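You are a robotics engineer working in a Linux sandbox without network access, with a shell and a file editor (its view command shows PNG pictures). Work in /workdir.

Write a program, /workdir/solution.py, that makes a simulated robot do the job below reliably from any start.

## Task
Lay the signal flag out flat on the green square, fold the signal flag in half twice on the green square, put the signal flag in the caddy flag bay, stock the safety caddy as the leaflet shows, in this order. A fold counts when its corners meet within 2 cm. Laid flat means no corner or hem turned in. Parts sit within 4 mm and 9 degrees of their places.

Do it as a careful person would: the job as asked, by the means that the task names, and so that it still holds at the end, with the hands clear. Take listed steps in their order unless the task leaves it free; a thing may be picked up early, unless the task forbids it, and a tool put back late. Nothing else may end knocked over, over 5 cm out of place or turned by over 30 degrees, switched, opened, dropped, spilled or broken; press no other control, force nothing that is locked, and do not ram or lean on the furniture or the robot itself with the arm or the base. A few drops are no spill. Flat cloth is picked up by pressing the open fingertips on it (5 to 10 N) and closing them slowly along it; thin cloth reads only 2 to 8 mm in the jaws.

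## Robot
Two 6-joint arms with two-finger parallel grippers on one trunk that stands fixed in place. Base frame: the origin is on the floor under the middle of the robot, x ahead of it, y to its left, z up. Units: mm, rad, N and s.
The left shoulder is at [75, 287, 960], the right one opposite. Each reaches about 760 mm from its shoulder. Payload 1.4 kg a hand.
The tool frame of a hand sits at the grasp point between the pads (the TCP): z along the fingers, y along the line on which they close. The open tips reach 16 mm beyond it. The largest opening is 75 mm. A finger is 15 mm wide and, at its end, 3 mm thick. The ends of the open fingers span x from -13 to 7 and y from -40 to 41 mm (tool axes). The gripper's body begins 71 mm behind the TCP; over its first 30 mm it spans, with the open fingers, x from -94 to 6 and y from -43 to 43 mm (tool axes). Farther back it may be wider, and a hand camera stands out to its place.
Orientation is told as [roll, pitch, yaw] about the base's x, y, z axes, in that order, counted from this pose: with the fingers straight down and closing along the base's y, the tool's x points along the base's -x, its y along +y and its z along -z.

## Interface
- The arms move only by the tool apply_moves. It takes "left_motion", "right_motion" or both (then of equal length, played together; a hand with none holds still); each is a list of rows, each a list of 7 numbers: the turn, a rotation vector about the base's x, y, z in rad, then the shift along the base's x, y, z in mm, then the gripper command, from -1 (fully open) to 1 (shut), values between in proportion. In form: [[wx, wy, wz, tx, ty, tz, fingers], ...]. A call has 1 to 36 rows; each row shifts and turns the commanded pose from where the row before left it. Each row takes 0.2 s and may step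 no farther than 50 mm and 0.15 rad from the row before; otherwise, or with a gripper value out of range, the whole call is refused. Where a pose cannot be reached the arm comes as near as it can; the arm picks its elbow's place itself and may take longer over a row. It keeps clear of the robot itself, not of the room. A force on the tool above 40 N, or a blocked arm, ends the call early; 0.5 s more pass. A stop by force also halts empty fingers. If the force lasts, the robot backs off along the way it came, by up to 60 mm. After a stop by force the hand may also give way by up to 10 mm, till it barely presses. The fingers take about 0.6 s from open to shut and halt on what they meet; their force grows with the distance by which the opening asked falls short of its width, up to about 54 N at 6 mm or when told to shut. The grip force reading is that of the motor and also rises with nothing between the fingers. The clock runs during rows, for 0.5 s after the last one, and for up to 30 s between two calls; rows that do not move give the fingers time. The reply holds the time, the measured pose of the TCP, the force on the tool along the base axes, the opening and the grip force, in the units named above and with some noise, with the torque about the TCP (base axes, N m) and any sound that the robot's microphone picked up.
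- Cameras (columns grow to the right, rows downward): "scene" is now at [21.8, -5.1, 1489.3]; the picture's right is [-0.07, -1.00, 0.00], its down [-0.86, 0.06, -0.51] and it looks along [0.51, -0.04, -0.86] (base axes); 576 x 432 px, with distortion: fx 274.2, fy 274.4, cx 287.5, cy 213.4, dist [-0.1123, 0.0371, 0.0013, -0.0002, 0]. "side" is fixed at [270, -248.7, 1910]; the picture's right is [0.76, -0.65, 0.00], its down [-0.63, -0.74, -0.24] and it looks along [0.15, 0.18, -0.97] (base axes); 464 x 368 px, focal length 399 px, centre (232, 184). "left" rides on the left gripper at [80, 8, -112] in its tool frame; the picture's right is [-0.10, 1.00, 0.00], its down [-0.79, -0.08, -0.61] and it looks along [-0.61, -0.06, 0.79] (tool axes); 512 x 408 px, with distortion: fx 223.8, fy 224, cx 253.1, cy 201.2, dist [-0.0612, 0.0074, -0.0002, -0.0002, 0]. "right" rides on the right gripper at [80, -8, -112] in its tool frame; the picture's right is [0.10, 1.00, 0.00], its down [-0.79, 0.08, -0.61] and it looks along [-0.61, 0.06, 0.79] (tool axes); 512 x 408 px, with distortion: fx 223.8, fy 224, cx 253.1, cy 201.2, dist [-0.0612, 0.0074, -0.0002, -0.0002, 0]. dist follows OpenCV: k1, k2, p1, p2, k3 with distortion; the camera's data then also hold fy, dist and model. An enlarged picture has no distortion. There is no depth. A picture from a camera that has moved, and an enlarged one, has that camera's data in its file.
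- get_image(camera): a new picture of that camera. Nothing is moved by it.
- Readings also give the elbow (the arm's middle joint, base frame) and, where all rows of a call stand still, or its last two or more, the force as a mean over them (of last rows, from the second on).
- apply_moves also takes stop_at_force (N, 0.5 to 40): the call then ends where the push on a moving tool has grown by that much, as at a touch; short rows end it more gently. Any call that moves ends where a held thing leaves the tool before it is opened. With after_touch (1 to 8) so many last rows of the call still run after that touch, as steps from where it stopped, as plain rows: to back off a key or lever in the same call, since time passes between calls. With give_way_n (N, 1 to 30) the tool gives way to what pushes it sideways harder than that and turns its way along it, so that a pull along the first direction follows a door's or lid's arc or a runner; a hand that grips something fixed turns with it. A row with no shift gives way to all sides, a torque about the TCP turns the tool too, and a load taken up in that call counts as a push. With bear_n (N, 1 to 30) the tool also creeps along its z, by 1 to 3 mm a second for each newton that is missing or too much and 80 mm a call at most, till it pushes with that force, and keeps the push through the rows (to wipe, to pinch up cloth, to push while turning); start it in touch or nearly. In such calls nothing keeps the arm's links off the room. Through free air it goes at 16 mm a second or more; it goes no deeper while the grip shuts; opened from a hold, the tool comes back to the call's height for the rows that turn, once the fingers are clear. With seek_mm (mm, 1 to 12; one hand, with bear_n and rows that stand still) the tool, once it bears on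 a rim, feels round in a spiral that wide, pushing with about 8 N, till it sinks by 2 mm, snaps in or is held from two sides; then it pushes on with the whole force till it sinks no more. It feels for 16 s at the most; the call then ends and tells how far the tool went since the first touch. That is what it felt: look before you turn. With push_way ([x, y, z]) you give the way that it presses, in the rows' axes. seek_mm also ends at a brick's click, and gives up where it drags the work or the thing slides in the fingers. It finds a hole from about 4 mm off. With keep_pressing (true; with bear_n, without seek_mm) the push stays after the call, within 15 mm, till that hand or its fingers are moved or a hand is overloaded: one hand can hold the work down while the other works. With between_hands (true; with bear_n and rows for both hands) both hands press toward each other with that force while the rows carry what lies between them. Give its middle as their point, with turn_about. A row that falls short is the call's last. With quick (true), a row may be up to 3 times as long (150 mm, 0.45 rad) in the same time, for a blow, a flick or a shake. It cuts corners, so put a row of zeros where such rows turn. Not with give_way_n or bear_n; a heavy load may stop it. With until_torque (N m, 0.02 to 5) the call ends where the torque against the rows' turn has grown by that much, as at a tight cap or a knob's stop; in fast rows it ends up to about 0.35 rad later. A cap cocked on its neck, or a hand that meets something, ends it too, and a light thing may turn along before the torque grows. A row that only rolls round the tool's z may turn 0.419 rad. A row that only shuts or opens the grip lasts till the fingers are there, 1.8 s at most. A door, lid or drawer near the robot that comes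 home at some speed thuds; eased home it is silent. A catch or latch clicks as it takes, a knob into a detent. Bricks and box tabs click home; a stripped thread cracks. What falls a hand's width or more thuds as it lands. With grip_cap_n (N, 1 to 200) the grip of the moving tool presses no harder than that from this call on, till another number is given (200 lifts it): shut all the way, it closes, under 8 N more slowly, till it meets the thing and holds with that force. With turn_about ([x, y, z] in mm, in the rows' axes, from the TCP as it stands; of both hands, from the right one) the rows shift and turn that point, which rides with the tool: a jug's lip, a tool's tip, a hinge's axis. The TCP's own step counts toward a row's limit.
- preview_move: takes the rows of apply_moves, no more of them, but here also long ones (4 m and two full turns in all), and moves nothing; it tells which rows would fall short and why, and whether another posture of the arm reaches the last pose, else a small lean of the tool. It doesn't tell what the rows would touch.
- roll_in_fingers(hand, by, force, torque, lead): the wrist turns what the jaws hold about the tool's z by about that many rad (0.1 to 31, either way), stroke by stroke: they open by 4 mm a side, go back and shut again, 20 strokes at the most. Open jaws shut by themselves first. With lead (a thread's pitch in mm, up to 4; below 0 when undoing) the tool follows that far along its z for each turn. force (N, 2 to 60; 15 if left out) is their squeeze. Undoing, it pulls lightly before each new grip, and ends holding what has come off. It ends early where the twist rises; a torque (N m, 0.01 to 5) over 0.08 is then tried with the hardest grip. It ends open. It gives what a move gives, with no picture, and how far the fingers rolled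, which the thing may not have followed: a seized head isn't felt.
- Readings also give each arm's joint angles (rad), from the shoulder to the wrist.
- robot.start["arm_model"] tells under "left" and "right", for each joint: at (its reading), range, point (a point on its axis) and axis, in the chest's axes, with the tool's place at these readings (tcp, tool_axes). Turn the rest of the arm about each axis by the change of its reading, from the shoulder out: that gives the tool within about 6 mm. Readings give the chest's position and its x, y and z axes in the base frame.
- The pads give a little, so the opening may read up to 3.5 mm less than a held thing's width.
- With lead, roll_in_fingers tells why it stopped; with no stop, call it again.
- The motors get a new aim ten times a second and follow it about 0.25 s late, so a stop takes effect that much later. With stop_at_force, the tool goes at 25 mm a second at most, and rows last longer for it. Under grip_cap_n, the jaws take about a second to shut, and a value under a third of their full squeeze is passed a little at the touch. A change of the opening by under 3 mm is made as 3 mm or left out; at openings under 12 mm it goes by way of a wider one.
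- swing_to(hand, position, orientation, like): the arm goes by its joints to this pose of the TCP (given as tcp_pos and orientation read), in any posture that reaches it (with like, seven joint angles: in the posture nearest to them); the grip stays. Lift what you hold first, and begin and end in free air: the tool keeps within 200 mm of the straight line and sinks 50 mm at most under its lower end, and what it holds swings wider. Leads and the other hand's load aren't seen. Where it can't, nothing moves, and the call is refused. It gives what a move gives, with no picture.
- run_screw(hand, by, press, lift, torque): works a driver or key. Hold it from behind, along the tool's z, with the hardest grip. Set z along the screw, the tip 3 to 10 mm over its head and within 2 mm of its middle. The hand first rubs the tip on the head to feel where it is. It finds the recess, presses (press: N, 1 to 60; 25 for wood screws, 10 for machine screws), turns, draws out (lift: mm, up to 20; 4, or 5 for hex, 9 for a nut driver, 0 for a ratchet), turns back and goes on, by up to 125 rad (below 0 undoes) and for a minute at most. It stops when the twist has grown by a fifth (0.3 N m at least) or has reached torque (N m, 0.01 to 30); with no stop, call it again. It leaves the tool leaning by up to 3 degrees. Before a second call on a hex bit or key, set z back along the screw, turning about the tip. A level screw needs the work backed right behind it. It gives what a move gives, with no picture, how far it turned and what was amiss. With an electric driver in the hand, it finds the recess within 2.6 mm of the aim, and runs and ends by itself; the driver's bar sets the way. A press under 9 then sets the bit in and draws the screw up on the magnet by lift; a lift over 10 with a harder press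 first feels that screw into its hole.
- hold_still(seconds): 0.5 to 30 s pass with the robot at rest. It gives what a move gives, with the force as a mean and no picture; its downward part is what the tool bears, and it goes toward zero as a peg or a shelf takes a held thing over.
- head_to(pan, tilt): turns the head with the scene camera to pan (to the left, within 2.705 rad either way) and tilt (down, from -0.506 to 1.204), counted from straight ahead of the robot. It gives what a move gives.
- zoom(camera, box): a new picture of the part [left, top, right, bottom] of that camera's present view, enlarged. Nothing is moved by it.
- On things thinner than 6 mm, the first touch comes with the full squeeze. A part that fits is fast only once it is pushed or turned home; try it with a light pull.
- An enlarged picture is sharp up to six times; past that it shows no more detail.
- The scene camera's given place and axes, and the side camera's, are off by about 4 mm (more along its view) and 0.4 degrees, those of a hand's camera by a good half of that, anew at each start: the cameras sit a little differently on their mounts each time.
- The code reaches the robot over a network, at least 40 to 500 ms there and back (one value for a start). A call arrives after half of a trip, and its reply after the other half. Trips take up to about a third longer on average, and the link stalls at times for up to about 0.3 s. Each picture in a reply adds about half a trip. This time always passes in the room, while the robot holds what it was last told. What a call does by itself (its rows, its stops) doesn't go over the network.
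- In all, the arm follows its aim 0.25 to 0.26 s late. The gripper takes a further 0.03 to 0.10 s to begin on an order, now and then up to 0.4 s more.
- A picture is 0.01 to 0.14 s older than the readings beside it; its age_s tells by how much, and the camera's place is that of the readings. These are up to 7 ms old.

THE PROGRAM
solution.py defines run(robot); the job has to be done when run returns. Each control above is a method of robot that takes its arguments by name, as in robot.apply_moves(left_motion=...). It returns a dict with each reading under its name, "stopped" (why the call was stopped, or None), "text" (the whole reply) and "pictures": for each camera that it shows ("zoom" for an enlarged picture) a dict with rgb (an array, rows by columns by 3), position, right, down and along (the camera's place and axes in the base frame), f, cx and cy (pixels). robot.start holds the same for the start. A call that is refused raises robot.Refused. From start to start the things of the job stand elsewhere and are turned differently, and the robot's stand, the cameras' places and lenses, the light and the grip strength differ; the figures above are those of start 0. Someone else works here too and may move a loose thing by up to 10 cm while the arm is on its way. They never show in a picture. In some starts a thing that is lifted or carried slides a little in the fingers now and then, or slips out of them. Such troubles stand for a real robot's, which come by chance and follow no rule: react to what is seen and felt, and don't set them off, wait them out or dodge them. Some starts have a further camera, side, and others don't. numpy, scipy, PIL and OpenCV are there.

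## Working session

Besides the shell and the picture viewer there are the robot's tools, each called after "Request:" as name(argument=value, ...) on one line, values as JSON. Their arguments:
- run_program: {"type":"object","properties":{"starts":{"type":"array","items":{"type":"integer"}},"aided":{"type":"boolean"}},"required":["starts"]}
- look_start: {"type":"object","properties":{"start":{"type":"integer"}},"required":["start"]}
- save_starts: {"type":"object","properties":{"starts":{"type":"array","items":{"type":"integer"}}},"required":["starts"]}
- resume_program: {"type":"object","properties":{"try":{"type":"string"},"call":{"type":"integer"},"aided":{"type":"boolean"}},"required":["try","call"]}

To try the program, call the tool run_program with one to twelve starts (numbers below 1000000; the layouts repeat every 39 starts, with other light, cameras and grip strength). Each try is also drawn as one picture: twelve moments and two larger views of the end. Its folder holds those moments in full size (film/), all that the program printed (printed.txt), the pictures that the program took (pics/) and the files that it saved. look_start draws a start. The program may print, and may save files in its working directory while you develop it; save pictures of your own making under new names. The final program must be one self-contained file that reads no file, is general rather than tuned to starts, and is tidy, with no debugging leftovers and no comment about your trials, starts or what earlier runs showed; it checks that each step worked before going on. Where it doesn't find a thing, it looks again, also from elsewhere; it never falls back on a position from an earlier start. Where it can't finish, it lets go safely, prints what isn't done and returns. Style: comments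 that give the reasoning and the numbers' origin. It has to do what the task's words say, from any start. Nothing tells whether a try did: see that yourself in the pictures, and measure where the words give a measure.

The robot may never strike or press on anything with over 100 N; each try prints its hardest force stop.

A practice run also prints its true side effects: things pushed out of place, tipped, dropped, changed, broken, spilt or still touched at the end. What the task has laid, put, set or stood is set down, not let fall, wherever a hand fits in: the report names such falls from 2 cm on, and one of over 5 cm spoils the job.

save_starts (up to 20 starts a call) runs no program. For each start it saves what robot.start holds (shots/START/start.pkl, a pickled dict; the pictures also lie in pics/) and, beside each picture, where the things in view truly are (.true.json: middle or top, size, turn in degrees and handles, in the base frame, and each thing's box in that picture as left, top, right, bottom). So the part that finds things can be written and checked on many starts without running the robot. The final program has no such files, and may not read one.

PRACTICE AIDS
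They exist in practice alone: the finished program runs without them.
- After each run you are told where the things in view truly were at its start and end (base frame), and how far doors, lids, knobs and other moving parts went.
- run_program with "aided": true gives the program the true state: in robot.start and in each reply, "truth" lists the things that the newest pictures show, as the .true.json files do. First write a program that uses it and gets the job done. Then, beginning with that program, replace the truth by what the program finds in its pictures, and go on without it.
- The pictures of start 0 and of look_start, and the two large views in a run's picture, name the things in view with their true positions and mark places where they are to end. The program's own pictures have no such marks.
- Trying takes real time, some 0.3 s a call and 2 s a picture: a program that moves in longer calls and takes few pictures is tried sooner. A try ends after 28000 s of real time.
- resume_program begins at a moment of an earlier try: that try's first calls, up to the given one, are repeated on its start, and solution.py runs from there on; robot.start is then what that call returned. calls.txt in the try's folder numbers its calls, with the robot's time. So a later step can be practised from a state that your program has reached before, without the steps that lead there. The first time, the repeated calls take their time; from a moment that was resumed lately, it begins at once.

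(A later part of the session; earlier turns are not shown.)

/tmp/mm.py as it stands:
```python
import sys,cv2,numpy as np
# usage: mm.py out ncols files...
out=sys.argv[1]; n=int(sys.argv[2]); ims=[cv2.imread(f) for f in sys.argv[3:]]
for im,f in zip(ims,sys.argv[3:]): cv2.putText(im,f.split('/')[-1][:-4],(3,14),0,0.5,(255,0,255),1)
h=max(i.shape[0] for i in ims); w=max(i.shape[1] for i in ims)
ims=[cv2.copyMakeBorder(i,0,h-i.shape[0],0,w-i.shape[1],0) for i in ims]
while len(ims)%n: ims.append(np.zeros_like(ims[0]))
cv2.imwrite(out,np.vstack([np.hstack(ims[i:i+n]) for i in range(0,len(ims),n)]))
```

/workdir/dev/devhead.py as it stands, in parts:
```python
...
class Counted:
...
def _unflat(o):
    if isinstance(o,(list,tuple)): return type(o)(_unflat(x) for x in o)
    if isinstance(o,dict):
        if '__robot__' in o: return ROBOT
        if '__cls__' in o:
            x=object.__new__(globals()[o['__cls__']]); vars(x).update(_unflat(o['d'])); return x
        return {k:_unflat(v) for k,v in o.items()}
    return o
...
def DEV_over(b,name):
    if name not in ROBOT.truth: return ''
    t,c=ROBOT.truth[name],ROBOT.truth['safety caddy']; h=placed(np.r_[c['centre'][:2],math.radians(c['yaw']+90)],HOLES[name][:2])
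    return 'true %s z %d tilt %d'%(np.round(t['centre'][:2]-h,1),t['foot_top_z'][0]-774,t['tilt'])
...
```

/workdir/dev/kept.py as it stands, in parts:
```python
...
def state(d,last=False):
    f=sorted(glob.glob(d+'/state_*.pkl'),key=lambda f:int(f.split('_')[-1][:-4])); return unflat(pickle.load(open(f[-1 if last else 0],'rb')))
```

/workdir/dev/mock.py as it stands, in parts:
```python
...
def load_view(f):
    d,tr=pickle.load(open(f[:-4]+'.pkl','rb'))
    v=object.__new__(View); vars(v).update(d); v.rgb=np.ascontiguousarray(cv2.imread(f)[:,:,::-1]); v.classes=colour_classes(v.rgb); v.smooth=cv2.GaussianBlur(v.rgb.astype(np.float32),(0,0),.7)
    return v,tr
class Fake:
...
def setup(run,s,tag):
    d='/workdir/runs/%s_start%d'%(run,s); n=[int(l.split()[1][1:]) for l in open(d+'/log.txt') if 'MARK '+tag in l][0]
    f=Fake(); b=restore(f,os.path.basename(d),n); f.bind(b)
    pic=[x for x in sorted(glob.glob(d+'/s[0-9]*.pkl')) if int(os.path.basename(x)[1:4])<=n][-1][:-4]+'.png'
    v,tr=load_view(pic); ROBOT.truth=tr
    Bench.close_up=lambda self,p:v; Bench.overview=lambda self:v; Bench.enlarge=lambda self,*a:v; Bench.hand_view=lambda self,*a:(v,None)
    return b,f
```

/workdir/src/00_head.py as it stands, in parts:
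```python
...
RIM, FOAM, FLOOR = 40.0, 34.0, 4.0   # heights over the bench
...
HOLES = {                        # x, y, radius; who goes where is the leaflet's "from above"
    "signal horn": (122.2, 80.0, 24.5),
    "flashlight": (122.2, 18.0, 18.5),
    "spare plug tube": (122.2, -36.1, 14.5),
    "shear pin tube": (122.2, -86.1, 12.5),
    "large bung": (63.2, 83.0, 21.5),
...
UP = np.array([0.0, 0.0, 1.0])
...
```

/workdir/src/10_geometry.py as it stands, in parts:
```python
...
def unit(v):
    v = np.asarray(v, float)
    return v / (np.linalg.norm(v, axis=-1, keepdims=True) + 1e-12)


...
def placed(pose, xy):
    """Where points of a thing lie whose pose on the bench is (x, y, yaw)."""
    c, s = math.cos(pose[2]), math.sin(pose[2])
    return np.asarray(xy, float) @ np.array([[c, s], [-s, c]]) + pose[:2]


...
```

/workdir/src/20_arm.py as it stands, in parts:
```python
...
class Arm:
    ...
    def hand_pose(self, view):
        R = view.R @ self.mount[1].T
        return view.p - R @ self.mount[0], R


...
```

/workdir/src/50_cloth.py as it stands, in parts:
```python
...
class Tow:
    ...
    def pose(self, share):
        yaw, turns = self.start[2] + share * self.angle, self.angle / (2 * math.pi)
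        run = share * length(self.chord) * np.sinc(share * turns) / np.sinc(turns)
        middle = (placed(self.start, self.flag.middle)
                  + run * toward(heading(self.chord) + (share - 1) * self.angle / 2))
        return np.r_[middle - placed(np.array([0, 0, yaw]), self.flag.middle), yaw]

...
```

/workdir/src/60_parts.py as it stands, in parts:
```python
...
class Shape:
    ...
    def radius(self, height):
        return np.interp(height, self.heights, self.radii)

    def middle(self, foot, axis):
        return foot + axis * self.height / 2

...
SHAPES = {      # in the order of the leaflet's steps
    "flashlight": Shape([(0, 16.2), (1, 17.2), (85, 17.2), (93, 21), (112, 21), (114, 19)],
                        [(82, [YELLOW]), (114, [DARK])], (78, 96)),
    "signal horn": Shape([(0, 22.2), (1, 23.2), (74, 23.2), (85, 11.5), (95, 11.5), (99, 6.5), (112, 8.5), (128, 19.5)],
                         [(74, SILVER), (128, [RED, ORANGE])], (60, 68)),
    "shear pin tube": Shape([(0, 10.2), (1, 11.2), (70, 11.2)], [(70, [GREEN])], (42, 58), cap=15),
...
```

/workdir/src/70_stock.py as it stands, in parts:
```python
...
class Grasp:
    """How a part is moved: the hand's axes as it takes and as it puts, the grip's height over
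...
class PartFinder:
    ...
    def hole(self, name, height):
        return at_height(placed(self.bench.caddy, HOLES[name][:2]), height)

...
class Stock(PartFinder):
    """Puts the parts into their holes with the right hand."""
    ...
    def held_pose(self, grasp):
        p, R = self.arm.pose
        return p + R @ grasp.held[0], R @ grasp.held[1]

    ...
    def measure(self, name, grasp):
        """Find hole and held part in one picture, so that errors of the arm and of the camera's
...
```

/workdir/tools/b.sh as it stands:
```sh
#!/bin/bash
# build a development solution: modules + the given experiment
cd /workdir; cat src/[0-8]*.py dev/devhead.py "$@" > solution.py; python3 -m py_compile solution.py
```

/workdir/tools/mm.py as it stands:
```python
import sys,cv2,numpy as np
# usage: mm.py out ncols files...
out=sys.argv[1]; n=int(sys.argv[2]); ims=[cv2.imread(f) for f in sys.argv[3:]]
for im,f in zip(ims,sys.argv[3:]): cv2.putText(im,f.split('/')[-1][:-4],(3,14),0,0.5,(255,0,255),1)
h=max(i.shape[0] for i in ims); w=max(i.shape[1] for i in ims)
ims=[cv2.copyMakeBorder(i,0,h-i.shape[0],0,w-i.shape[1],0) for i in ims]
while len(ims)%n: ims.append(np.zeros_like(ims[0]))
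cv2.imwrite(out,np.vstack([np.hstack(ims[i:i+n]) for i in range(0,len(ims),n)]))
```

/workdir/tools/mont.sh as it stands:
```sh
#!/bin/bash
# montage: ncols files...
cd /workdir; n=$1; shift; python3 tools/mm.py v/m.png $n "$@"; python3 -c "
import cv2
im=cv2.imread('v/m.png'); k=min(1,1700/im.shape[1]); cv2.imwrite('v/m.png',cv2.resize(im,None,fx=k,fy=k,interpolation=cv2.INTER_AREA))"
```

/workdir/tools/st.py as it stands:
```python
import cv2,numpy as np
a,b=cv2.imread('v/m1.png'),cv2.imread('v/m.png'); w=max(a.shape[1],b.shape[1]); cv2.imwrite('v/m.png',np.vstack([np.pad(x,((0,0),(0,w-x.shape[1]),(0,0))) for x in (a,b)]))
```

```bash
cd /workdir; sed -i 's/m=re.match(r.\.\*plan \(.*\); name=m\[1\]; tilt=int(m\[3\]); h=int(m\[4\])/m=re.match(r".*plan ([a-z ]+) (-?[\\d.]+) (-?\\d+) (\\d+)",l)\n            if not m: m=re.match(r".*plan ([a-z ]+) ()()",l)\n            name=m[1].strip(); tilt=m[3]/' /tmp/st.py; python3 /tmp/st.py; sed -n 283,288p runs/133_start17/calls.txt | cut -c1-200; tools/mont.sh 2 runs/133_start17/s296_parts.png runs/133_start17/s310_p_patch_tub.png runs/133_start15/s079_p_signal_horn.png runs/133_start20/s076_p_signal_horn.png
```

```text
258
131_start10 #212 small bung tilt 20 att 0 sl -5.0 rf [ 0.3  0.4 -1.2] err [ 1.4 -1.1 -3. ] tl 3 depth 0 888532221112333321111111111111112222344554
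131_start10 #230 small bung tilt 20 att 1 sl 0.0 rf [ 0.4 -0.  -0.1] err [ 0.9  0.2 -2.2] tl 1 depth 0 222369973222211111222333211111110000000000
131_start10 #248 small bung tilt 20 att 2 sl -1.0 rf [ 0.  -0.6 -0.2] err [ 1.  -0.7 -2. ] tl 2 depth -4 333479973222111111111121233211100100000000
131_start10 #266 small bung tilt 20 att 3 sl 0.0 rf [0.3 0.2 0.5] err [ 2.3  0.8 -2.2] tl 2 depth 0 444589996433222223334321111111111111111112
131_start10 #284 small bung tilt 20 att 4 sl 0.0 rf [-0.2 -0.   0.4] err [ 0.8  0.8 -2.6] tl 1 depth 1 333358984222211111111111233321111000000000
131_start10 #302 small bung tilt 20 att 5 sl 0.0 rf [-0.  -0.4  0.7] err [ 1.8 -0.6 -2.5] tl 3 depth 0 322369974221111101111112332111000000000001
131_start10 #320 small bung tilt 20 att 6 sl 0.0 rf [-0.3 -0.1 -0.3] err [ 2.8  0.5 -3.4] tl 1 depth -3 222248985222221111111112333222111111111111
131_start10 #359 small bung tilt 20 att 0 sl -1.0 rf [-1.4 -0.3  1.4] err [-1.8 -0.   0.6] tl 0 depth 5 333489984332233321111111111111111222234566
131_start10 #377 small bung tilt 20 att 1 sl -1.0 rf [-1.4 -0.5  2.1] err [-2.  -0.5  1.7] tl 0 depth 5 223379853222111111111122221111001000000000
131_start10 #395 small bung tilt 20 att 2 sl -1.0 rf [-1.5 -0.4  2.5] err [-1.  -0.6  1.6] tl 1 depth 3 322379963222221101110123221000000000000010
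131_start10 #413 small bung tilt 20 att 3 sl 0.0 rf [-1.8 -0.4  2.5] err [-2.3  0.2  1. ] tl 1 depth 5 222348984222111111112222210001000000000000
131_start10 #431 small bung tilt 20 att 4 sl -1.0 rf [-1.8 -0.5  2.6] err [-1.3  0.1  1.9] tl 1 depth 4 334589986433322221233432111111111111111222
131_start10 #449 small bung tilt 20 att 5 sl -1.0 rf [-1.  -0.3  2.1] err [-1.2 -0.1  1.3] tl 1 depth 5 222379963222211111111222211001111000000000
131_start11 #415 medium bun tilt 20 att 0 sl -6.0 rf [ 2.8  0.3 -4.4] err [ 4.9 -0.5 -6.2] tl 1 depth -8 995332222222111122322211122222346643222222
131_start11 #433 medium bun tilt 20 att 1 sl -2.0 rf [ 4.5  0.3 -4.6] err [ 4.9 -0.7 -6.3] tl 0 depth -7 334798544332211111111111111111223322221222
131_start11 #451 medium bun tilt 20 att 2 sl -2.0 rf [ 4.4 -0.1 -4.4] err [ 5.  -0.6 -6.3] tl 1 depth -7 335898433433222211111111212111122232222111
131_start11 #469 medium bun tilt 20 att 3 sl -2.0 rf [ 4.4 -0.2 -4. ] err [ 5.6 -1.4 -5.8] tl 2 depth -7 334799743222222111121111111222221211122222
131_start11 #487 medium bun tilt 20 att 4 sl -1.0 rf [ 3.7 -0.1 -3.5] err [ 4.3 -1.1 -5.2] tl 1 depth 4 334689843222221111122111112233221111112222
131_start11 #505 medium bun tilt 20 att 5 sl -1.0 rf [ 4.  -0.1 -4. ] err [ 2.8 -1.6 -6.5] tl 3 depth -9 334689743222222222222332111111111111111111
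131_start11 #523 medium bun tilt 20 att 6 sl 1.0 rf [ 0.8  0.6 -1.4] err [ 5.5 -1.  -7.9] tl 2 depth -8 444446998532222222111222233211111111211222
131_start16 #78 signal hor tilt 60 att 0 sl -3.0 rf [ 0.8  0.6 -0.7] err [ 4.1  0.3 -0. ] tl 1 depth -22 124995443211100000000000001333687221110012
131_start16 #195 medium bun tilt 41 att 0 sl -1.0 rf [ 2.  -0.1 -0.4] err [ 0.3  0.3 -1.1] tl 1 depth -2 222369721111110132110000000000000011111246
131_start2 #74 signal hor tilt 0 att 0 sl 5.0 rf [-2.   0.1  6.5] err [ 0.6 -1.5  4.8] tl 1 depth 27 344457889999988766554443333333333434333444
131_start2 #209 small bung tilt 10 att 0 sl 0.0 rf [-1.4 -0.3  2.2] err [-0.9  0.2  1.1] tl 1 depth 5 445699985333333223444443344455788986544333
131_start2 #227 small bung tilt 10 att 1 sl 0.0 rf [-1.6  0.1  2.5] err [-1.7  0.3  1.1] tl 1 depth 6 444689998644444333334444332222222222222222
131_start2 #245 small bung tilt 10 att 2 sl 0.0 rf [-1.2  0.   2.2] err [-0.5 -0.4  1.5] tl 1 depth 1 444589998644444444443322222222222222222223
131_start2 #291 patch tub  tilt 27 att 0 sl -6.0 rf [ 0.2 -0.3 -1.2] err [ 4.4 -1.4 -5.4] tl 1 depth 25 983322222211222111111111112223688633223443
131_start6 #96 signal hor tilt 34 att 0 sl -6.0 rf [ 0.6 -0.1 -1.6] err [ 4.5 -2.  -4. ] tl 2 depth -5 998532211111111222223468887433332222233333
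131_start7 #49 flashlight tilt 48 att 0 sl -5.0 rf [ 0.1 -0.4 -1.9] err [ 4.6 -1.2 -4.6] tl 2 depth 26 699311000000000011124337872111000000000000
131_start7 #348 patch tub  tilt 34 att 0 sl -2.0 rf [0.5 0.  0.8] err [-0.2 -0.5 -0.5] tl 2 depth -10 112598533332211111122222222233334567852123
131_start7 #356 patch tub  tilt 34 att 1 sl 0.0 rf [-0.6 -0.1  0.7] err [ 0.3 -0.5 -1. ] tl 3 depth -6 111238974432233333222222211122233323444456
131_start7 #364 patch tub  tilt 34 att 2 sl 0.0 rf [-0.8  0.1  0.6] err [ 0.9 -1.  -0.8] tl 3 depth -7 111127984344333222211221222233223344556678
131_start7 #372 patch tub  tilt 34 att 3 sl 0.0 rf [-0.8 -0.2  0.6] err [ 0.5 -0.8 -1.4] tl 3 depth -5 111137984344333222211111123333322334565578
131_start7 #380 patch tub  tilt 34 att 4 sl 0.0 rf [-0.6  0.1  0.5] err [ 0.6 -0.9 -1.6] tl 3 depth -6 111238985443332222111222233333443445655688
131_start7 #388 patch tub  tilt 34 att 5 sl 0.0 rf [-0.3  0.4  0.3] err [ 0.4 -0.3 -1.1] tl 3 depth -7 111138974234433332111111111233322334455666
131_start7 #396 patch tub  tilt 34 att 6 sl 0.0 rf [-0.4  0.5  0.3] err [ 1.5 -0.4 -1.5] tl 3 depth -6 111227985333433322221221122233322334445556
131_start7 #425 patch tub  tilt 34 att 0 sl -2.0 rf [-0.4 -0.7  2.1] err [-2.   0.3  0.5] tl 2 depth 0 112786433222222122222223444555773344445554
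131_start7 #443 patch tub  tilt 34 att 1 sl 1.0 rf [-3.  -0.   1.9] err [-4.   0.4  0.3] tl 2 depth 2 111123886654333332212222333444434443333333
131_start7 #461 patch tub  tilt 34 att 2 sl 0.0 rf [-2.4 -0.1  1.9] err [-3.  -0.4  0.9] tl 2 depth -6 111126885435543333332222232233444444444443
131_start7 #469 patch tub  tilt 34 att 3 sl 0.0 rf [-2.5  0.1  1.7] err [-0.8 -0.   0.1] tl 3 depth -1 111125886444333332222211221233332334456668
131_start7 #487 patch tub  tilt 34 att 4 sl 0.0 rf [-2.1 -0.1  1.5] err [-0.8  0.1  0.2] tl 3 depth -6 111125885433221222223343334443344443321111
131_start7 #496 patch tub  tilt 34 att 5 sl 0.0 rf [-2.1  0.3  1.3] err [ 0.5  0.3 -1. ] tl 3 depth -8 111126885444333222221222123233223344556588
131_start7 #504 patch tub  tilt 34 att 6 sl 1.0 rf [-2.1 -0.   1.2] err [ 0.6  0.  -1.5] tl 3 depth 0 111124885444443333222211222233333233445666
131_start7 #543 patch tub  tilt 34 att 0 sl -6.0 rf [ 2.3  0.1 -0.9] err [ 2.8 -0.  -2.8] tl 2 depth -7 843333222211122222323333334555785222444444
131_start7 #552 patch tub  tilt 34 att 1 sl 0.0 rf [ 1.4 -0.2 -0.8] err [ 1.4  0.2 -1.8] tl 1 depth -7 111248852333333333222222122222332223445555
131_start7 #560 patch tub  tilt 34 att 2 sl 0.0 rf [ 1.3 -0.  -1. ] err [ 2.7 -0.9 -3. ] tl 1 depth -11 111128873444333332222211112233322333345667
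131_start7 #568 patch tub  tilt 34 att 3 sl -1.0 rf [ 1.6  0.1 -0.9] err [ 1.8 -0.5 -2.9] tl 1 depth -7 112358842111232333333222222112222233233344
131_start7 #578 patch tub  tilt 34 att 4 sl 0.0 rf [ 1.4 -0.1 -0.9] err [ 2.5  0.  -2.8] tl 1 depth -7 111238975443332222222112222322233445555884
131_start7 #587 patch tub  tilt 34 att 5 sl 0.0 rf [ 1.5  0.1 -1. ] err [ 2.2 -0.9 -2.9] tl 1 depth -7 111138874334333322222111112232222334555688
131_start7 #595 patch tub  tilt 34 att 6 sl 0.0 rf [ 1.8  0.  -1.1] err [ 2.4 -1.  -2.7] tl 1 depth -4 111248952332233333222222222222333222345566
131_start7 #630 patch tub  tilt 34 att 0 sl -1.0 rf [-1.2  0.2  2.1] err [-2.4  0.8  1.2] tl 2 depth -9 111289644433222111223322334565334445555432
131_start7 #638 patch tub  tilt 34 att 1 sl 0.0 rf [-2.5  0.2  2.1] err [-1.5  0.1  0.5] tl 3 depth -7 111126885421100000234321222222223233333346
131_start7 #646 patch tub  tilt 34 att 2 sl 1.0 rf [-2.8 -0.   2. ] err [-0.7  0.3  0.5] tl 3 depth -3 111125885321111134422222223333334333445677
131_start7 #654 patch tub  tilt 34 att 3 sl 0.0 rf [-2.5  0.   2.1] err [-1.3  0.1  0.6] tl 3 depth -6 111126983211344222112223323333334466775332
131_start7 #662 patch tub  tilt 34 att 4 sl 0.0 rf [-2.5 -0.   2.2] err [-1.  -0.2  0.1] tl 3 depth -2 111127984211100244322212222222333333446677
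131_start7 #670 patch tub  tilt 34 att 5 sl 0.0 rf [-2.8 -0.1  2.4] err [-2.   0.   1.5] tl 3 depth -4 111137973111024432222222123233322345667753
131_start7 #678 patch tub  tilt 34 att 6 sl 0.0 rf [-3.  -0.1  2.6] err [-0.9 -0.1 -0. ] tl 3 depth -3 111237973212444223222222333333334567774322
131_start7 #706 patch tub  tilt 34 att 0 sl -1.0 rf [-0.4 -0.1  1.4] err [-0.8  0.4 -0.1] tl 2 depth -8 111389643322222222232222345677322223444445
131_start7 #714 patch tub  tilt 34 att 1 sl 0.0 rf [-1.3  0.   1.3] err [0.2 0.5 0.2] tl 3 depth -2 111238973211111024322321222223223333334566
131_start7 #722 patch tub  tilt 34 att 2 sl 1.0 rf [-1.6  0.2  0.8] err [ 0.7 -0.1 -1. ] tl 3 depth -1 111123895213443222222221233333223466775322
131_start7 #730 patch tub  tilt 34 att 3 sl 0.0 rf [-0.9 -0.1  0.4] err [ 1.3 -0.1 -1.5] tl 3 depth 1 111225994245432222222322333333345667743223
131_start7 #738 patch tub  tilt 34 att 4 sl 0.0 rf [-0.5 -0.1  0.5] err [ 2.7 -0.9 -1.4] tl 6 depth -3 111237965664322334455553211100000000000000
131_start7 #746 patch tub  tilt 34 att 5 sl 0.0 rf [-0.3  0.1  0.4] err [ 1.4 -0.4 -1.6] tl 3 depth -1 111238983212443222221223223333333456777532
131_start7 #754 patch tub  tilt 34 att 6 sl 0.0 rf [-0.6  0.2  0.4] err [ 0.9  0.1 -1.1] tl 3 depth -2 111127983454322221122233333334566774322343
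131_start7 #783 patch tub  tilt 34 att 0 sl -2.0 rf [-1.2  0.1  1.6] err [ 1.1  0.3 -0.1] tl 2 depth -1 123996543222212222222222345667423443455553
131_start7 #791 patch tub  tilt 34 att 1 sl -2.0 rf [ 0.4 -0.1  1.4] err [-0.9  0.6  0.1] tl 3 depth -3 112798311111343222222222233332223456677432
131_start7 #799 patch tub  tilt 34 att 2 sl 0.0 rf [-1.5 -0.1  1.3] err [ 0.2  0.1 -1. ] tl 3 depth -9 111237973111103442222111222223333234566776
131_start7 #807 patch tub  tilt 34 att 3 sl 0.0 rf [-1.5  0.2  1. ] err [ 0.2  0.  -1.6] tl 3 depth -1 111126885321111013432222111123233333334566
131_start7 #815 patch tub  tilt 34 att 4 sl 0.0 rf [-0.8 -0.1  0.9] err [ 0.6 -0.3 -1. ] tl 3 depth -2 111238962113443212222222333333334567774322
131_start7 #823 patch tub  tilt 34 att 5 sl 1.0 rf [-1.6 -0.2  0.9] err [-0.4  0.3 -0.2] tl 3 depth 0 111124995211134322121122122333333345667753
131_start7 #831 patch tub  tilt 34 att 6 sl 0.0 rf [-0.9  0.4  0.8] err [ 0.5 -0.  -1.3] tl 3 depth -2 111127972244422212122223333333456676333334
131_start7 #859 patch tub  tilt 41 att 0 sl 0.0 rf [-1.8  0.1  0.9] err [-0.5  0.5 -0.5] tl 2 depth -4 111124985422322222222234465334455455432211
131_start7 #867 patch tub  tilt 41 att 1 sl 0.0 rf [-1.1 -0.2  1. ] err [-0.5  0.8 -0.3] tl 3 depth -3 111238873211000234322111112233333445677433
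131_start7 #875 patch tub  tilt 41 att 2 sl 0.0 rf [-1.2  0.3  1.2] err [-0.3  1.2 -0.5] tl 3 depth -9 111238854321000023432222222222233334556753
131_start7 #883 patch tub  tilt 41 att 3 sl 0.0 rf [-1.8 -0.1  1.2] err [ 0.6 -0.8 -1.7] tl 3 depth -3 111127982111222110000024322222221223333233
131_start7 #891 patch tub  tilt 41 att 4 sl 0.0 rf [-1.8 -0.   1.3] err [-1.1 -0.3 -0.2] tl 3 depth -5 111127974321100023422122232222333334566753
131_start7 #899 patch tub  tilt 41 att 5 sl 0.0 rf [ 1.4  0.1 -0.1] err [ 0.5 -0.7 -0.2] tl 3 depth -7 111138854321100003432222222122223334456664
131_start7 #907 patch tub  tilt 41 att 6 sl 0.0 rf [0.1 0.2 0.1] err [ 1.8 -2.5 -1.3] tl 1 depth -4 111126972110222110013442221122222233234566
131_start7 #937 patch tub  tilt 41 att 0 sl -3.0 rf [3.8 0.1 0.5] err [-0.6  0.8  0.3] tl 3 depth -1 125982134332222211223222334566333444445532
131_start7 #945 patch tub  tilt 41 att 1 sl 0.0 rf [-0.5  0.1  0.5] err [-0.1  0.2  0. ] tl 4 depth -1 111238974456655555532211111000000111100000
131_start7 #953 patch tub  tilt 41 att 2 sl 0.0 rf [-0.7  0.2  0.6] err [-0.7  1.1  0.7] tl 3 depth 0 111238973333334565555555532221111100111100
131_start7 #961 patch tub  tilt 41 att 3 sl 0.0 rf [-0.8 -0.   0.5] err [1.4 0.3 0.4] tl 4 depth -11 111237996676555554332211111100001111110000
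131_start7 #969 patch tub  tilt 41 att 4 sl 0.0 rf [-0.8 -0.5  1.1] err [ 0.4 -0.7 -0.5] tl 0 depth -12 111138852111112211111111111111122222322222
131_start7 #977 patch tub  tilt 41 att 5 sl 0.0 rf [-1.2  0.2  0.5] err [-4.2  1.4  0.9] tl 2 depth -4 111127873122111012221111110011122222222344
131_start7 #985 patch tub  tilt 41 att 6 sl 0.0 rf [-0.6 -0.5  0.7] err [-1.8  1.4  1. ] tl 1 depth 0 111138942112211100122110000000011244555674
131_start7 #1014 patch tub  tilt 41 att 0 sl -3.0 rf [ 3.4 -0.5  1.1] err [-0.7  1.5  1.5] tl 2 depth -6 127852111011112211111222222234423334555664
131_start7 #1022 patch tub  tilt 41 att 1 sl 0.0 rf [-2.   0.1  1.7] err [-1.4  0.7  0.9] tl 1 depth -1 111127862111012211001221110000000113444444
131_start7 #1030 patch tub  tilt 41 att 2 sl 0.0 rf [-0.8 -0.1  0.4] err [-0.3  0.8  1.9] tl 2 depth -1 111237985432244456764322111111111111110000
131_start7 #1038 patch tub  tilt 41 att 3 sl 0.0 rf [-0.5  0.1  0.5] err [-0.5  1.5  1.1] tl 1 depth -1 111238984322223456777766643222111111100111
131_start7 #1046 patch tub  tilt 41 att 4 sl 0.0 rf [-2.5  1.   1.5] err [-0.4  1.4  1.1] tl 2 depth -1 111238974334446656766532211111100101111000
131_start7 #1054 patch tub  tilt 41 att 5 sl 0.0 rf [-2.5  0.1  1.6] err [-2.   1.2  1.3] tl 2 depth 0 111237974323344676766553322111101110111100
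131_start7 #1062 patch tub  tilt 41 att 6 sl 0.0 rf [-3.2 -0.4  1.7] err [-1.5  0.8  1.2] tl 2 depth -1 111136985434445666766542221111111000111111
131_start7 #1091 patch tub  tilt 41 att 0 sl -1.0 rf [ 2.8  0.1 -0.2] err [0.3 0.3 0.2] tl 3 depth -1 112388311000122100000000011245678644455555
131_start7 #1099 patch tub  tilt 41 att 1 sl 0.0 rf [ 0.3 -0.3  0.3] err [ 2.7 -0.7 -1.2] tl 4 depth -3 111238974334455667766543222111110001111000
131_start7 #1107 patch tub  tilt 41 att 2 sl 0.0 rf [-0.3 -0.1  0.6] err [-2.8  1.8  0.9] tl 2 depth -1 111138842111221100122210000000011234556854
131_start7 #1115 patch tub  tilt 41 att 3 sl 0.0 rf [-0.6 -0.2  0.5] err [-0.4  0.5 -0. ] tl 1 depth -1 111238985432223335567665432222111101111111
131_start7 #1123 patch tub  tilt 41 att 4 sl 0.0 rf [-0.8 -0.1  0.6] err [ 0.4  0.9 -0.3] tl 1 depth -1 111238984322334577666655422211111111111110
131_start7 #1131 patch tub  tilt 41 att 5 sl 0.0 rf [-0.9  0.2  0.5] err [0.2 0.1 0. ] tl 2 depth 0 111127985433233445565422211101100001111100
131_start7 #1139 patch tub  tilt 41 att 6 sl 0.0 rf [-0.7 -0.3  0.4] err [-0.6  0.9  0.2] tl 1 depth -1 111125964211000123455666555322111100000000
131_start8 #174 large bung tilt 34 att 0 sl -4.0 rf [-1.8  0.5  0.3] err [ 3.9  3.7 -0.8] tl 1 depth -5 389732344322222223333332323344543333333333
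131_start8 #185 large bung tilt 34 att 1 sl -5.0 rf [ 1.5  0.3 -1.9] err [ 6.5  3.3 -8. ] tl 3 depth -11 798333332233333333444333333333333688744455
131_start8 #201 large bung tilt 34 att 2 sl -1.0 rf [ 2.5  0.6 -2.1] err [ 6.7  3.2 -8.1] tl 3 depth -13 443359953333223332222233234544333333334444
131_start8 #214 large bung tilt 34 att 3 sl -1.0 rf [ 3.3  0.3 -2.5] err [ 9.   4.6 -9. ] tl 4 depth -12 433379854333333333223333224444333333223333
131_start8 #232 large bung tilt 34 att 4 sl -1.0 rf [ 2.6  0.8 -2.4] err [ 6.9  3.7 -9. ] tl 4 depth -16 444358854333322233223333234543223333333333
131_start8 #247 large bung tilt 34 att 5 sl 1.0 rf [-1.4  0.2  0.1] err [  9.5   5.1 -12.9] tl 7 depth -17 444444688533333333333344554333333333333344
131_start8 #261 large bung tilt 34 att 6 sl 0.0 rf [ 2.2  1.2 -2.5] err [ 11.7   3.9 -13.8] tl 7 depth -16 444458874333322222222333344443333233333333
131_start9 #102 shear pin  tilt 20 att 0 sl -2.0 rf [-2.2 -0.1  3.9] err [-3.4 -1.1  2.1] tl 1 depth -2 334787544322112211112211111112333223454322
131_start9 #112 shear pin  tilt 20 att 1 sl 1.0 rf [-3.2  0.4  3.7] err [-1.3 -0.6  1.8] tl 3 depth 0 444448997434332222333445444458998654433322
133_start15 #79 signal hor tilt 0 att 0 sl 11.0 rf [-5.  -0.8  8.8] err [-0.9 -3.1 11.6] tl 1 depth 12 333333333344457889999888776655544443333333344
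133_start15 #90 signal hor tilt 0 att 1 sl 7.0 rf [-1.9 -0.9  4.6] err [-2.  -3.  18.3] tl 3 depth 20 333344444556677888876654444444455677788888777
133_start15 #103 signal hor tilt 0 att 2 sl 12.0 rf [-2.8 -1.6  5.2] err [-2.4 -2.4 28.7] tl 4 depth 27 444445555555556667777776655444444444445566777
133_start17 #95 signal hor tilt 41 att 0 sl 1.0 rf [ 1.3 -0.4 -0.6] err [0.9 0.3 0.1] tl 1 depth -6 122111126998644211111112223688732222222111122
133_start17 #112 signal hor tilt 41 att 1 sl 1.0 rf [2.5 0.6 0.4] err [-4.4  3.9  6.3] tl 1 depth 6 222222245997321112332110000011111223554211111
133_start17 #123 signal hor tilt 41 att 2 sl 5.0 rf [-0.6  0.   2.4] err [-6.   1.4  5.3] tl 4 depth 29 111111111235688532111100123321111001112347886
133_start17 #206 large bung tilt 27 att 0 sl 33.0 rf [-1.2  0.7  2.9] err [0.3 0.  0.9] tl 3 depth 28 111112222222222223223222222222333334444458997
133_start17 #310 patch tub  tilt 48 att 0 sl 19.0 rf [ 3.9  0.2 -2.6] err [10.2  4.3 25.3] tl 1 depth 27 221113321100000000000011113597544555422211111
133_start18 #77 signal hor tilt 48 att 0 sl -2.0 rf [-6.8 -0.2  3.5] err [-5.4  0.7  3. ] tl 1 depth 8 111123899521111000012332111111124888422211110
133_start18 #91 signal hor tilt 48 att 1 sl 3.0 rf [-0.1 -2.2  2.8] err [-1.3 -2.4  0.3] tl 11 depth 6 111111111467774332200000000000000123221100000
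133_start20 #76 signal hor tilt 48 att 0 sl -3.0 rf [ 1.3 -0.1 -1.7] err [-11.2   2.3   7.7] tl 1 depth 9 112248984221100000000000101332211111122488732
133_start20 #87 signal hor tilt 48 att 1 sl 0.0 rf [ 0.   1.4 -1. ] err [-15.6  -2.6   8.4] tl 1 depth 10 111112468853211100111111111123322111222368842
133_start20 #102 signal hor tilt 48 att 2 sl 1.0 rf [ 0.4  1.8 -0.6] err [-11.2  -1.2   7.3] tl 5 depth 10 111111246785454321000001000001111123311100100
133_start20 #114 signal hor tilt 48 att 3 sl 0.0 rf [ 0.6  0.8 -0.3] err [-7.5 -1.3  7.6] tl 8 depth 11 111112356774322211111111111233321111111111111
133_start20 #126 signal hor tilt 48 att 4 sl 0.0 rf [0.1 0.7 0.2] err [-6.5 -1.5  7.2] tl 9 depth 10 111112357763222211123311101111111111222368874
133_start20 #141 signal hor tilt 48 att 5 sl 1.0 rf [1.  1.  0.2] err [-6.3 -1.9  7.9] tl 9 depth 10 111111246775322221100001001233211000011111111
133_start20 #161 signal hor tilt 48 att 6 sl 0.0 rf [-0.3  0.7  0.3] err [-6.8 -1.6  7.2] tl 9 depth 11 111111246774322222121121122333211111111111111
flashlight 20 ez -0.1 1.9 fitz 1.5 1.9 corr 0.25 corr slide 0.48
large bung 16 ez -0.0 1.4 fitz 1.8 2.3 corr 0.71 corr slide -0.24
medium bung 17 ez 0.3 2.3 fitz 3.8 2.4 corr 0.58 corr slide 0.37
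patch tub 26 ez -0.1 1.7 fitz 2.6 2.8 corr 0.31 corr slide 0.09
shear pin tube 19 ez 0.6 1.5 fitz 2.4 2.8 corr 0.68 corr slide -0.11
signal horn 17 ez 1.2 2.5 fitz 3.1 1.9 corr -0.12 corr slide 0.42
small bung 17 ez 0.5 1.4 fitz 2.9 1.8 corr 0.43 corr slide 0.25
spare plug tube 18 ez 1.0 1.3 fitz 3.3 1.7 corr 0.56 corr slide -0.02
283 534.5 s apply_moves
284 536.3 s apply_moves
285 537.1 s apply_moves
286 539.6 s apply_moves
287 544.0 s apply_moves
288 545.5 s head_to
```

View /workdir/v/m.png

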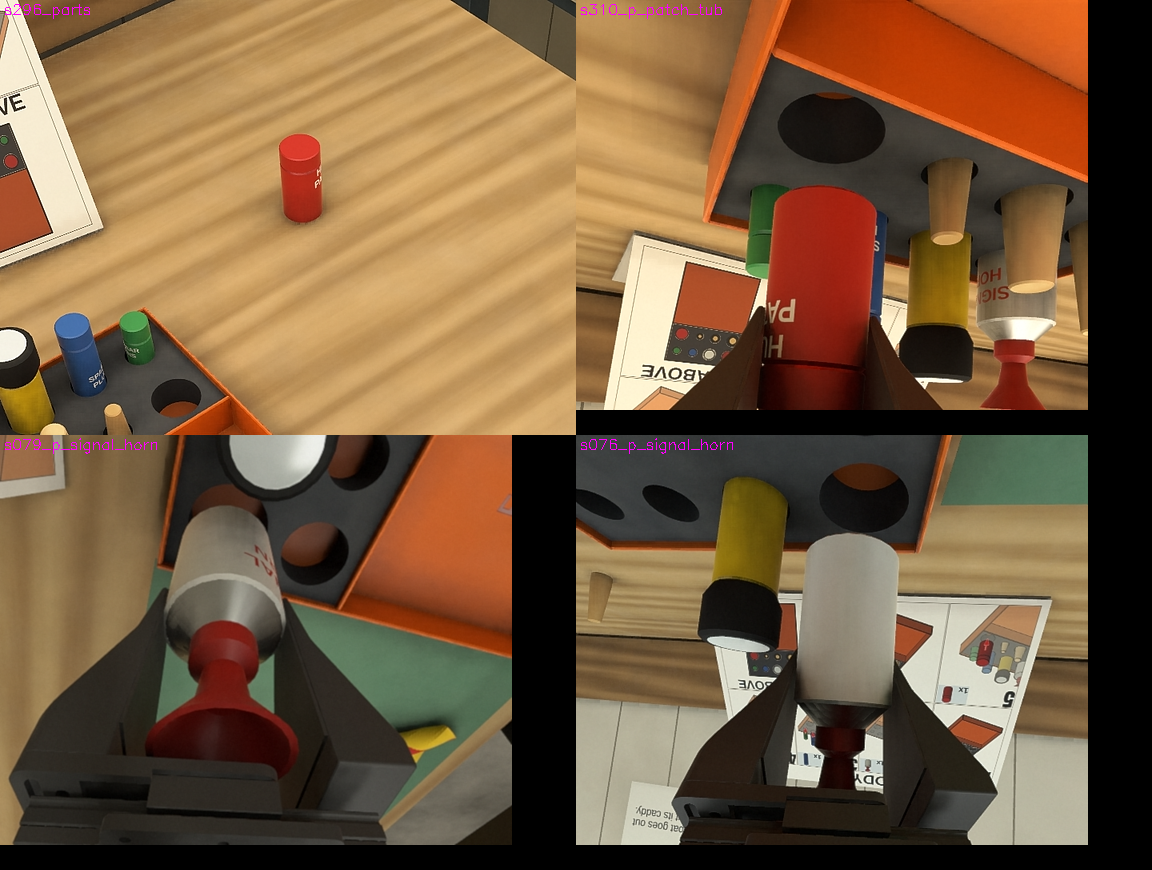

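```bash
cd /workdir; sed -n '/^class View/,$p' src/10_geometry.py
```

```text
class View:
    """A picture with its camera: place p and axes R (columns right, down, along)."""

    def __init__(self, picture):
        self.rgb = np.ascontiguousarray(picture["rgb"])
        self.p = np.array(picture["position"], float)
        axes = np.array([picture["right"], picture["down"], picture["along"]], float).T
        self.R = Rotation.from_matrix(axes).as_matrix()
        self.f = np.array([picture["f"], picture.get("fy", picture["f"])], float)
        self.centre = np.array([picture["cx"], picture["cy"]], float)
        self.dist = np.array(picture.get("dist", np.zeros(5)), float)
        self.size = np.array(self.rgb.shape[1::-1])
        self.classes = colour_classes(self.rgb)
        self.smooth = cv2.GaussianBlur(self.rgb.astype(np.float32), (0, 0), 0.7)

    def at(self, p, R):
        """The same picture, taken to be from another pose."""
        view = copy.copy(self)
        view.p, view.R = p, R
        return view

    def nudged(self, step):
        """The same picture, its camera turned by step[:3] and shifted by step[3:6]."""
        return self.at(self.p + step[3:6], turn(step[:3]) @ self.R)

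    def project(self, points):
        q = (np.asarray(points, float) - self.p) @ self.R
        # Points far off the axis are kept out there: the lens model folds them back.
        depth = np.maximum(q[..., 2], 0.5 * np.hypot(q[..., 0], q[..., 1]) + 1e-6)
        x, y = q[..., 0] / depth, q[..., 1] / depth
        k1, k2, p1, p2, k3 = self.dist
        r = x * x + y * y
        bent = np.stack([x * k + 2 * p1 * x * y + p2 * (r + 2 * x * x),
                         y * k + p1 * (r + 2 * y * y) + 2 * p2 * x * y], -1)
        return bent * self.f + self.centre

    def slid_to(self, point, z):
        """The point moved along its line of sight to a level. A thing's size in the picture
        tells its distance to 2 % at best; what it stands on tells it better."""
        return self.p + (point - self.p) * (z - self.p[2]) / (point[2] - self.p[2])

    def inside(self, uv, border=0):
        return np.all((uv >= border) & (uv <= self.size - 1 - border), -1)

    def hide(self, polygon):
        """Take a polygon (pixels) out of all measurements."""
        cv2.fillPoly(self.classes, [np.round(np.clip(polygon, -1e4, 1e4)).astype(np.int32)], 0)

    def hide_hull(self, points, margin):
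        """Hide what lies behind a body that spans these points, and some mm round it."""
        offsets = margin * np.array([self.R[:, :2] @ toward(k * math.pi / 3) for k in range(6)])
        self.hide(cv2.convexHull(self.project(points[:, None] + offsets).reshape(-1, 2).astype(np.float32))[:, 0])


class Plan:
    """A picture redrawn as a map of the level plane at some height; rows run along x."""

    def __init__(self, view, low, high, height, step):
        self.low, self.step = np.array(low, float), step
        self.xy = np.stack(np.meshgrid(np.arange(low[0], high[0], step),
                                       np.arange(low[1], high[1], step), indexing="ij"), -1)
        uv = view.project(at_height(self.xy, height))
        self.rgb = sample(view.smooth, uv)
        self.classes = sample(view.classes, uv, smooth=False)

    def mask(self, *classes):
        return np.isin(self.classes, classes)

    def best_match(self, layers, yaws, reach):
        """The pose (x, y, yaw) and score at which a pattern fits best.
        Each layer is a mask with a function that weighs the pattern's own points."""
        ticks = np.arange(-round(reach / self.step), round(reach / self.step) + 1) * self.step
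        grid = np.stack(np.meshgrid(ticks, ticks, indexing="ij"), -1)
        best = (None, -np.inf)
        for yaw in yaws:
            own = local(np.array([0, 0, yaw]), grid)
            score = sum(cv2.filter2D(mask.astype(np.float32), -1, weigh(own).astype(np.float32),
                                     borderType=cv2.BORDER_CONSTANT) for mask, weigh in layers)
            cell = np.unravel_index(score.argmax(), score.shape)
            if score[cell] * self.step ** 2 > best[1]:
                best = (np.array([*self.xy[cell], yaw]), score[cell] * self.step ** 2)
        return best


def within(own, size, margin=0.0, middle=(0.0, 0.0)):
    """Which points lie in a rectangle."""
    return np.all(np.abs(own - middle) <= np.array(size) / 2 + margin, -1)


# ---------------------------------------------------------------------------
# Fitting outlines to pictures
# ---------------------------------------------------------------------------
class Outline:
    """Points on edges. Each has the edge's direction, the way out of the thing, and
    the colour classes to be met inside and outside (as bit sets)."""

    def __init__(self, points, along, out, inner, outer):
        self.points = np.asarray(points, float)
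        self.along, self.out = (np.broadcast_to(v, self.points.shape) for v in (along, out))
        self.inner, self.outer = (
            np.full(len(points), sum(1 << c for c in classes)) for classes in (inner, outer))

    def __add__(self, other):
        both = copy.copy(self)
        for name, value in vars(self).items():
            setattr(both, name, np.concatenate([value, getattr(other, name)]))
        return both

    def __radd__(self, zero):
        return self


def straight_edge(a, b, inner, outer, count=56):
    """A level edge from a to b with the thing on its left."""
    share = (np.arange(1, count) / count)[:, None]
    along = unit(b - a)
    return Outline(a + share * (b - a), along, np.cross(along, UP), inner, outer)


def square_outline(pose):
    corners = at_height(placed(pose, box_corners(SQUARE)), 0)
    return sum(straight_edge(corners[i - 1], corners[i], [GREEN], [WOOD]) for i in range(4))


def caddy_outline(pose, eye):
    """The rims of the holes, and the caddy's outline as it shows from the eye."""
    angles = np.arange(32) * math.pi / 16
    out = np.c_[np.cos(angles), np.sin(angles), 0 * angles]
    edges = [Outline(at_height(placed(pose, hole[:2]), FOAM) + hole[2] * out, np.cross(UP, out),
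                     out, [DARK, ORANGE], [DARK]) for hole in HOLES.values()]
    corners = placed(pose, box_corners(CADDY))
    for i in range(4):
        a, b = corners[i - 1], corners[i]
        # A wall that faces the eye ends at its foot, any other at its rim.
        faces_eye = np.dot([b[1] - a[1], a[0] - b[0]], eye[:2] - a) > 0
        height = 0 if faces_eye else RIM
        edges.append(straight_edge(at_height(a, height), at_height(b, height), [ORANGE], [WOOD, GREEN]))
    return sum(edges)


def find_edges(view, outline, reach):
    """Look up to reach pixels across each outline point for the edge that it stands for.
    Gives which were found, where (pixels), and the edges' outward normals."""
    uv = view.project(outline.points)
    along = unit(view.project(outline.points + 0.5 * outline.along) - uv)
    normal = np.c_[along[:, 1], -along[:, 0]]
    outward = view.project(outline.points + 0.5 * outline.out) - uv
    normal *= np.where((normal * outward).sum(1) < 0, -1, 1)[:, None]
    offsets = np.arange(-reach - 4, reach + 4.01, 0.5)
    probes = uv[:, None] + normal[:, None] * offsets[:, None]
    profile = sum(sample(view.smooth, probes + k * along[:, None]) for k in (-1.5, 0, 1.5)) / 3
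    slope = 2 * np.linalg.norm(ndimage.gaussian_filter1d(profile, 1.5, axis=1, order=1), axis=2)
    bits = 1 << sample(view.classes, probes, smooth=False).astype(int)
    # The colours are read 3 px (6 probes) to either side, clear of the blur.
    right_colours = ((np.roll(bits, 6, 1) & outline.inner[:, None] > 0)
                     & (np.roll(bits, -6, 1) & outline.outer[:, None] > 0))
    peak = (slope > np.roll(slope, 1, 1)) & (slope >= np.roll(slope, -1, 1)) & (slope > 3.5)
    # Grain makes slopes of up to about 3 levels a pixel; from 12 on an edge is beyond doubt.
    merit = np.where(peak & right_colours & (np.abs(offsets) <= reach),
                     np.minimum(slope, 12) * np.exp(-(offsets / reach) ** 2), 0)
    best = np.clip(merit.argmax(1), 1, len(offsets) - 2)
    a, b, c = (slope[np.arange(len(uv)), best + k] for k in (-1, 0, 1))
    offset = offsets[best] + np.clip(0.25 * (a - c) / np.minimum(a - 2 * b + c, -1e-6), -0.5, 0.5)
    spot = uv + normal * offset[:, None]
    return (merit.max(1) > 0) & view.inside(spot, 4), spot, normal


class Fit:
    """Fits numbers x so that outlines meet the edges in their pictures.
    scene(x) gives a list of (view, outline); spread tells how far from start x may be.
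    The search begins at start, or at first if that is given."""

    PIXEL_NOISE = 0.6   # three times the scatter, as neighbouring points err alike

    def __init__(self, scene, start, spread, reaches=(12, 8, 5, 3, 2), first=None):
        start, spread = np.array(start, float), np.array(spread, float)
        self.x = start if first is None else first
        for reach in reaches:
            edges = [find_edges(view, outline, reach) for view, outline in scene(self.x)]

            def misses(x):
                return np.concatenate([
                    ((view.project(outline.points[found]) - spot[found]) * normal[found]).sum(1)
                    for (view, outline), (found, spot, normal) in zip(scene(x), edges)])

            for _ in range(3):   # Gauss-Newton; Cauchy weights shut out false edges
                self.miss = misses(self.x)
                slopes = np.array([(misses(self.x + step) - self.miss) * 1e3
                                   for step in np.diag(spread) * 1e-3]).reshape(len(start), -1).T
                weight = 1 / (1 + (self.miss / (0.25 * reach)) ** 2) / self.PIXEL_NOISE ** 2
                firmness = slopes.T @ (slopes * weight[:, None])
                pull = slopes.T @ (weight * self.miss) + (self.x - start) / spread
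                self.x = self.x - spread * np.linalg.solve(firmness + np.eye(len(start)), pull)
        self.information = firmness / np.outer(spread, spread)
        self.doubt = spread * np.sqrt(np.diag(np.linalg.inv(firmness + np.eye(len(start)))))
        self.found = np.concatenate([found for found, _, _ in edges])
        self.agreeing = int((np.abs(self.miss) < 1.0).sum())
```

```bash
cd /workdir; nproc; cat > dev/t_meas.py <<'E'
# offline replay of Stock.measure on saved pictures
import sys,re
exec(open('/workdir/dev/mock.py').read())
from multiprocessing import Pool
def cases():
    out=[]
    for d in sorted(glob.glob('/workdir/runs/13[0-9]_start*')+glob.glob('/workdir/runs/14[0-9]_start*')):
        att=0
        for l in open(d+'/log.txt'):
            w=l.split()
            if len(w)>2 and w[2]=='plan': att=0
            if len(w)>2 and w[2]=='hole' and 'true' in l:
                f=glob.glob(d+'/s%03d_p_*.png'%int(w[1][1:]))
                if f and att<2 and int(w[1][1:])<420: out.append((d,f[0],att))
                att+=1
    return out
def load(c):
    d,f,att=c; name=f.split('_p_')[1][:-4].replace('_',' '); n=int(os.path.basename(f)[1:4])
    st=[x for x in sorted(glob.glob(d+'/state_*.pkl'),key=lambda x:int(x.split('_')[-1][:-4])) if int(x.split('_')[-1][:-4])<n][-1]
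    Counted(Fake()); s=_unflat(pickle.load(open(st,'rb')))
    if type(s).__name__=='Bench': s=Stock(s)
    v,tr=load_view(f); pose=pickle.load(open(f.replace('/s%03d'%n,'/x%03d'%n)[:-4]+'.pkl','rb')); s.loose.pop(name,None)
    t,cd=tr[name],tr['safety caddy']; h=placed(np.r_[cd['centre'][:2],math.radians(cd['yaw']+90)],HOLES[name][:2])
    true=np.r_[t['centre'][:2]-h,t['centre'][2]-774]     # of the middle
    arm=s.arm; p,R=arm.hand_pose(v); arm.gap=2*SHAPES[name].radius(50)
    arm.calibration.true=lambda *a:(p,R)
    s.bench.hand_view=lambda *a:(v,None)
    g=Grasp(*[None]*8); g.held=R.T@(pose[0]-p),R.T@pose[1]
    return s,g,name,true,t['tilt'],R
def DEV_keep(*a): pass
def DEV_over(*a): return ''
def one(c):
    s,g,name,true,tl,R=load(c); NOTE.clear()
    if ALT: ok=ALT(s,name,g)
    else: ok=s.measure(name,g)
    foot,axis=s.held_pose(g); e=SHAPES[name].middle(foot,axis)-s.hole(name,FOAM)-true
    side=unit(R[:,1]*(1,1,0)); ahead=np.cross(side,UP)
    return c[1][14:-4],name,c[2],ok,np.array([e@ahead,e@side,e[2]]),tl,round(math.degrees(math.acos(axis[2]))),round(math.degrees(math.acos(-R[2,2]))),list(NOTE)
ALT=None; NOTE=[]
def report(show=5):
    with Pool(os.cpu_count()) as P: res=P.map(one,cases())
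    E=np.array([r[4] for r in res]); print(len(E),'notok',sum(not r[3] for r in res),'mean',E.mean(0),'std',E.std(0),'mad',1.48*np.median(np.abs(E-np.median(E,0)),0),'>4:',(np.abs(E)>4).sum(0),'>7:',(np.abs(E)>7).sum(0))
    for r in res:
        if np.abs(r[4]).max()>show or not r[3]: print(r[0],*r[2:])
    return res
E
cat > /tmp/a.py <<'E'
exec(open('/workdir/dev/t_meas.py').read()); report()
E
tools/b.sh dev/e134.py; time OMP_NUM_THREADS=1 python3 /tmp/a.py
```

```text
2
154 notok 0 mean [ 0.65  0.23 -0.9 ] std [2.49 0.74 3.17] mad [1.82 0.52 1.55] >4: [13  0 12] >7: [4 0 5]
131_start11/s089_p_flashlight 0 True [-5.92 -0.3   4.4 ] 2 2 47 []
131_start5/s375_p_patch_tub 0 True [ 5.72  0.16 -2.07] 1 1 46 []
131_start6/s111_p_signal_horn 1 True [-5.11 -0.38  5.87] 2 3 32 []
131_start7/s103_p_shear_pin_tube 0 True [ 8.63  0.2  -4.7 ] 0 1 40 []
133_start15/s079_p_signal_horn 0 True [  0.83  -1.54 -11.77] 1 2 0 []
133_start15/s090_p_signal_horn 1 True [  1.44  -1.88 -19.15] 3 1 2 []
133_start17/s112_p_signal_horn 1 True [ 6.19 -0.03 -4.13] 1 3 40 []
133_start17/s310_p_patch_tub 0 True [-11.3   -1.29 -23.78] 1 5 47 []
133_start20/s076_p_signal_horn 0 True [11.87  0.66 -9.38] 1 1 47 []
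133_start20/s087_p_signal_horn 1 True [ 7.94  3.03 -7.73] 1 5 47 []
real	0m42.175s
user	1m13.906s
sys	0m4.414s
```

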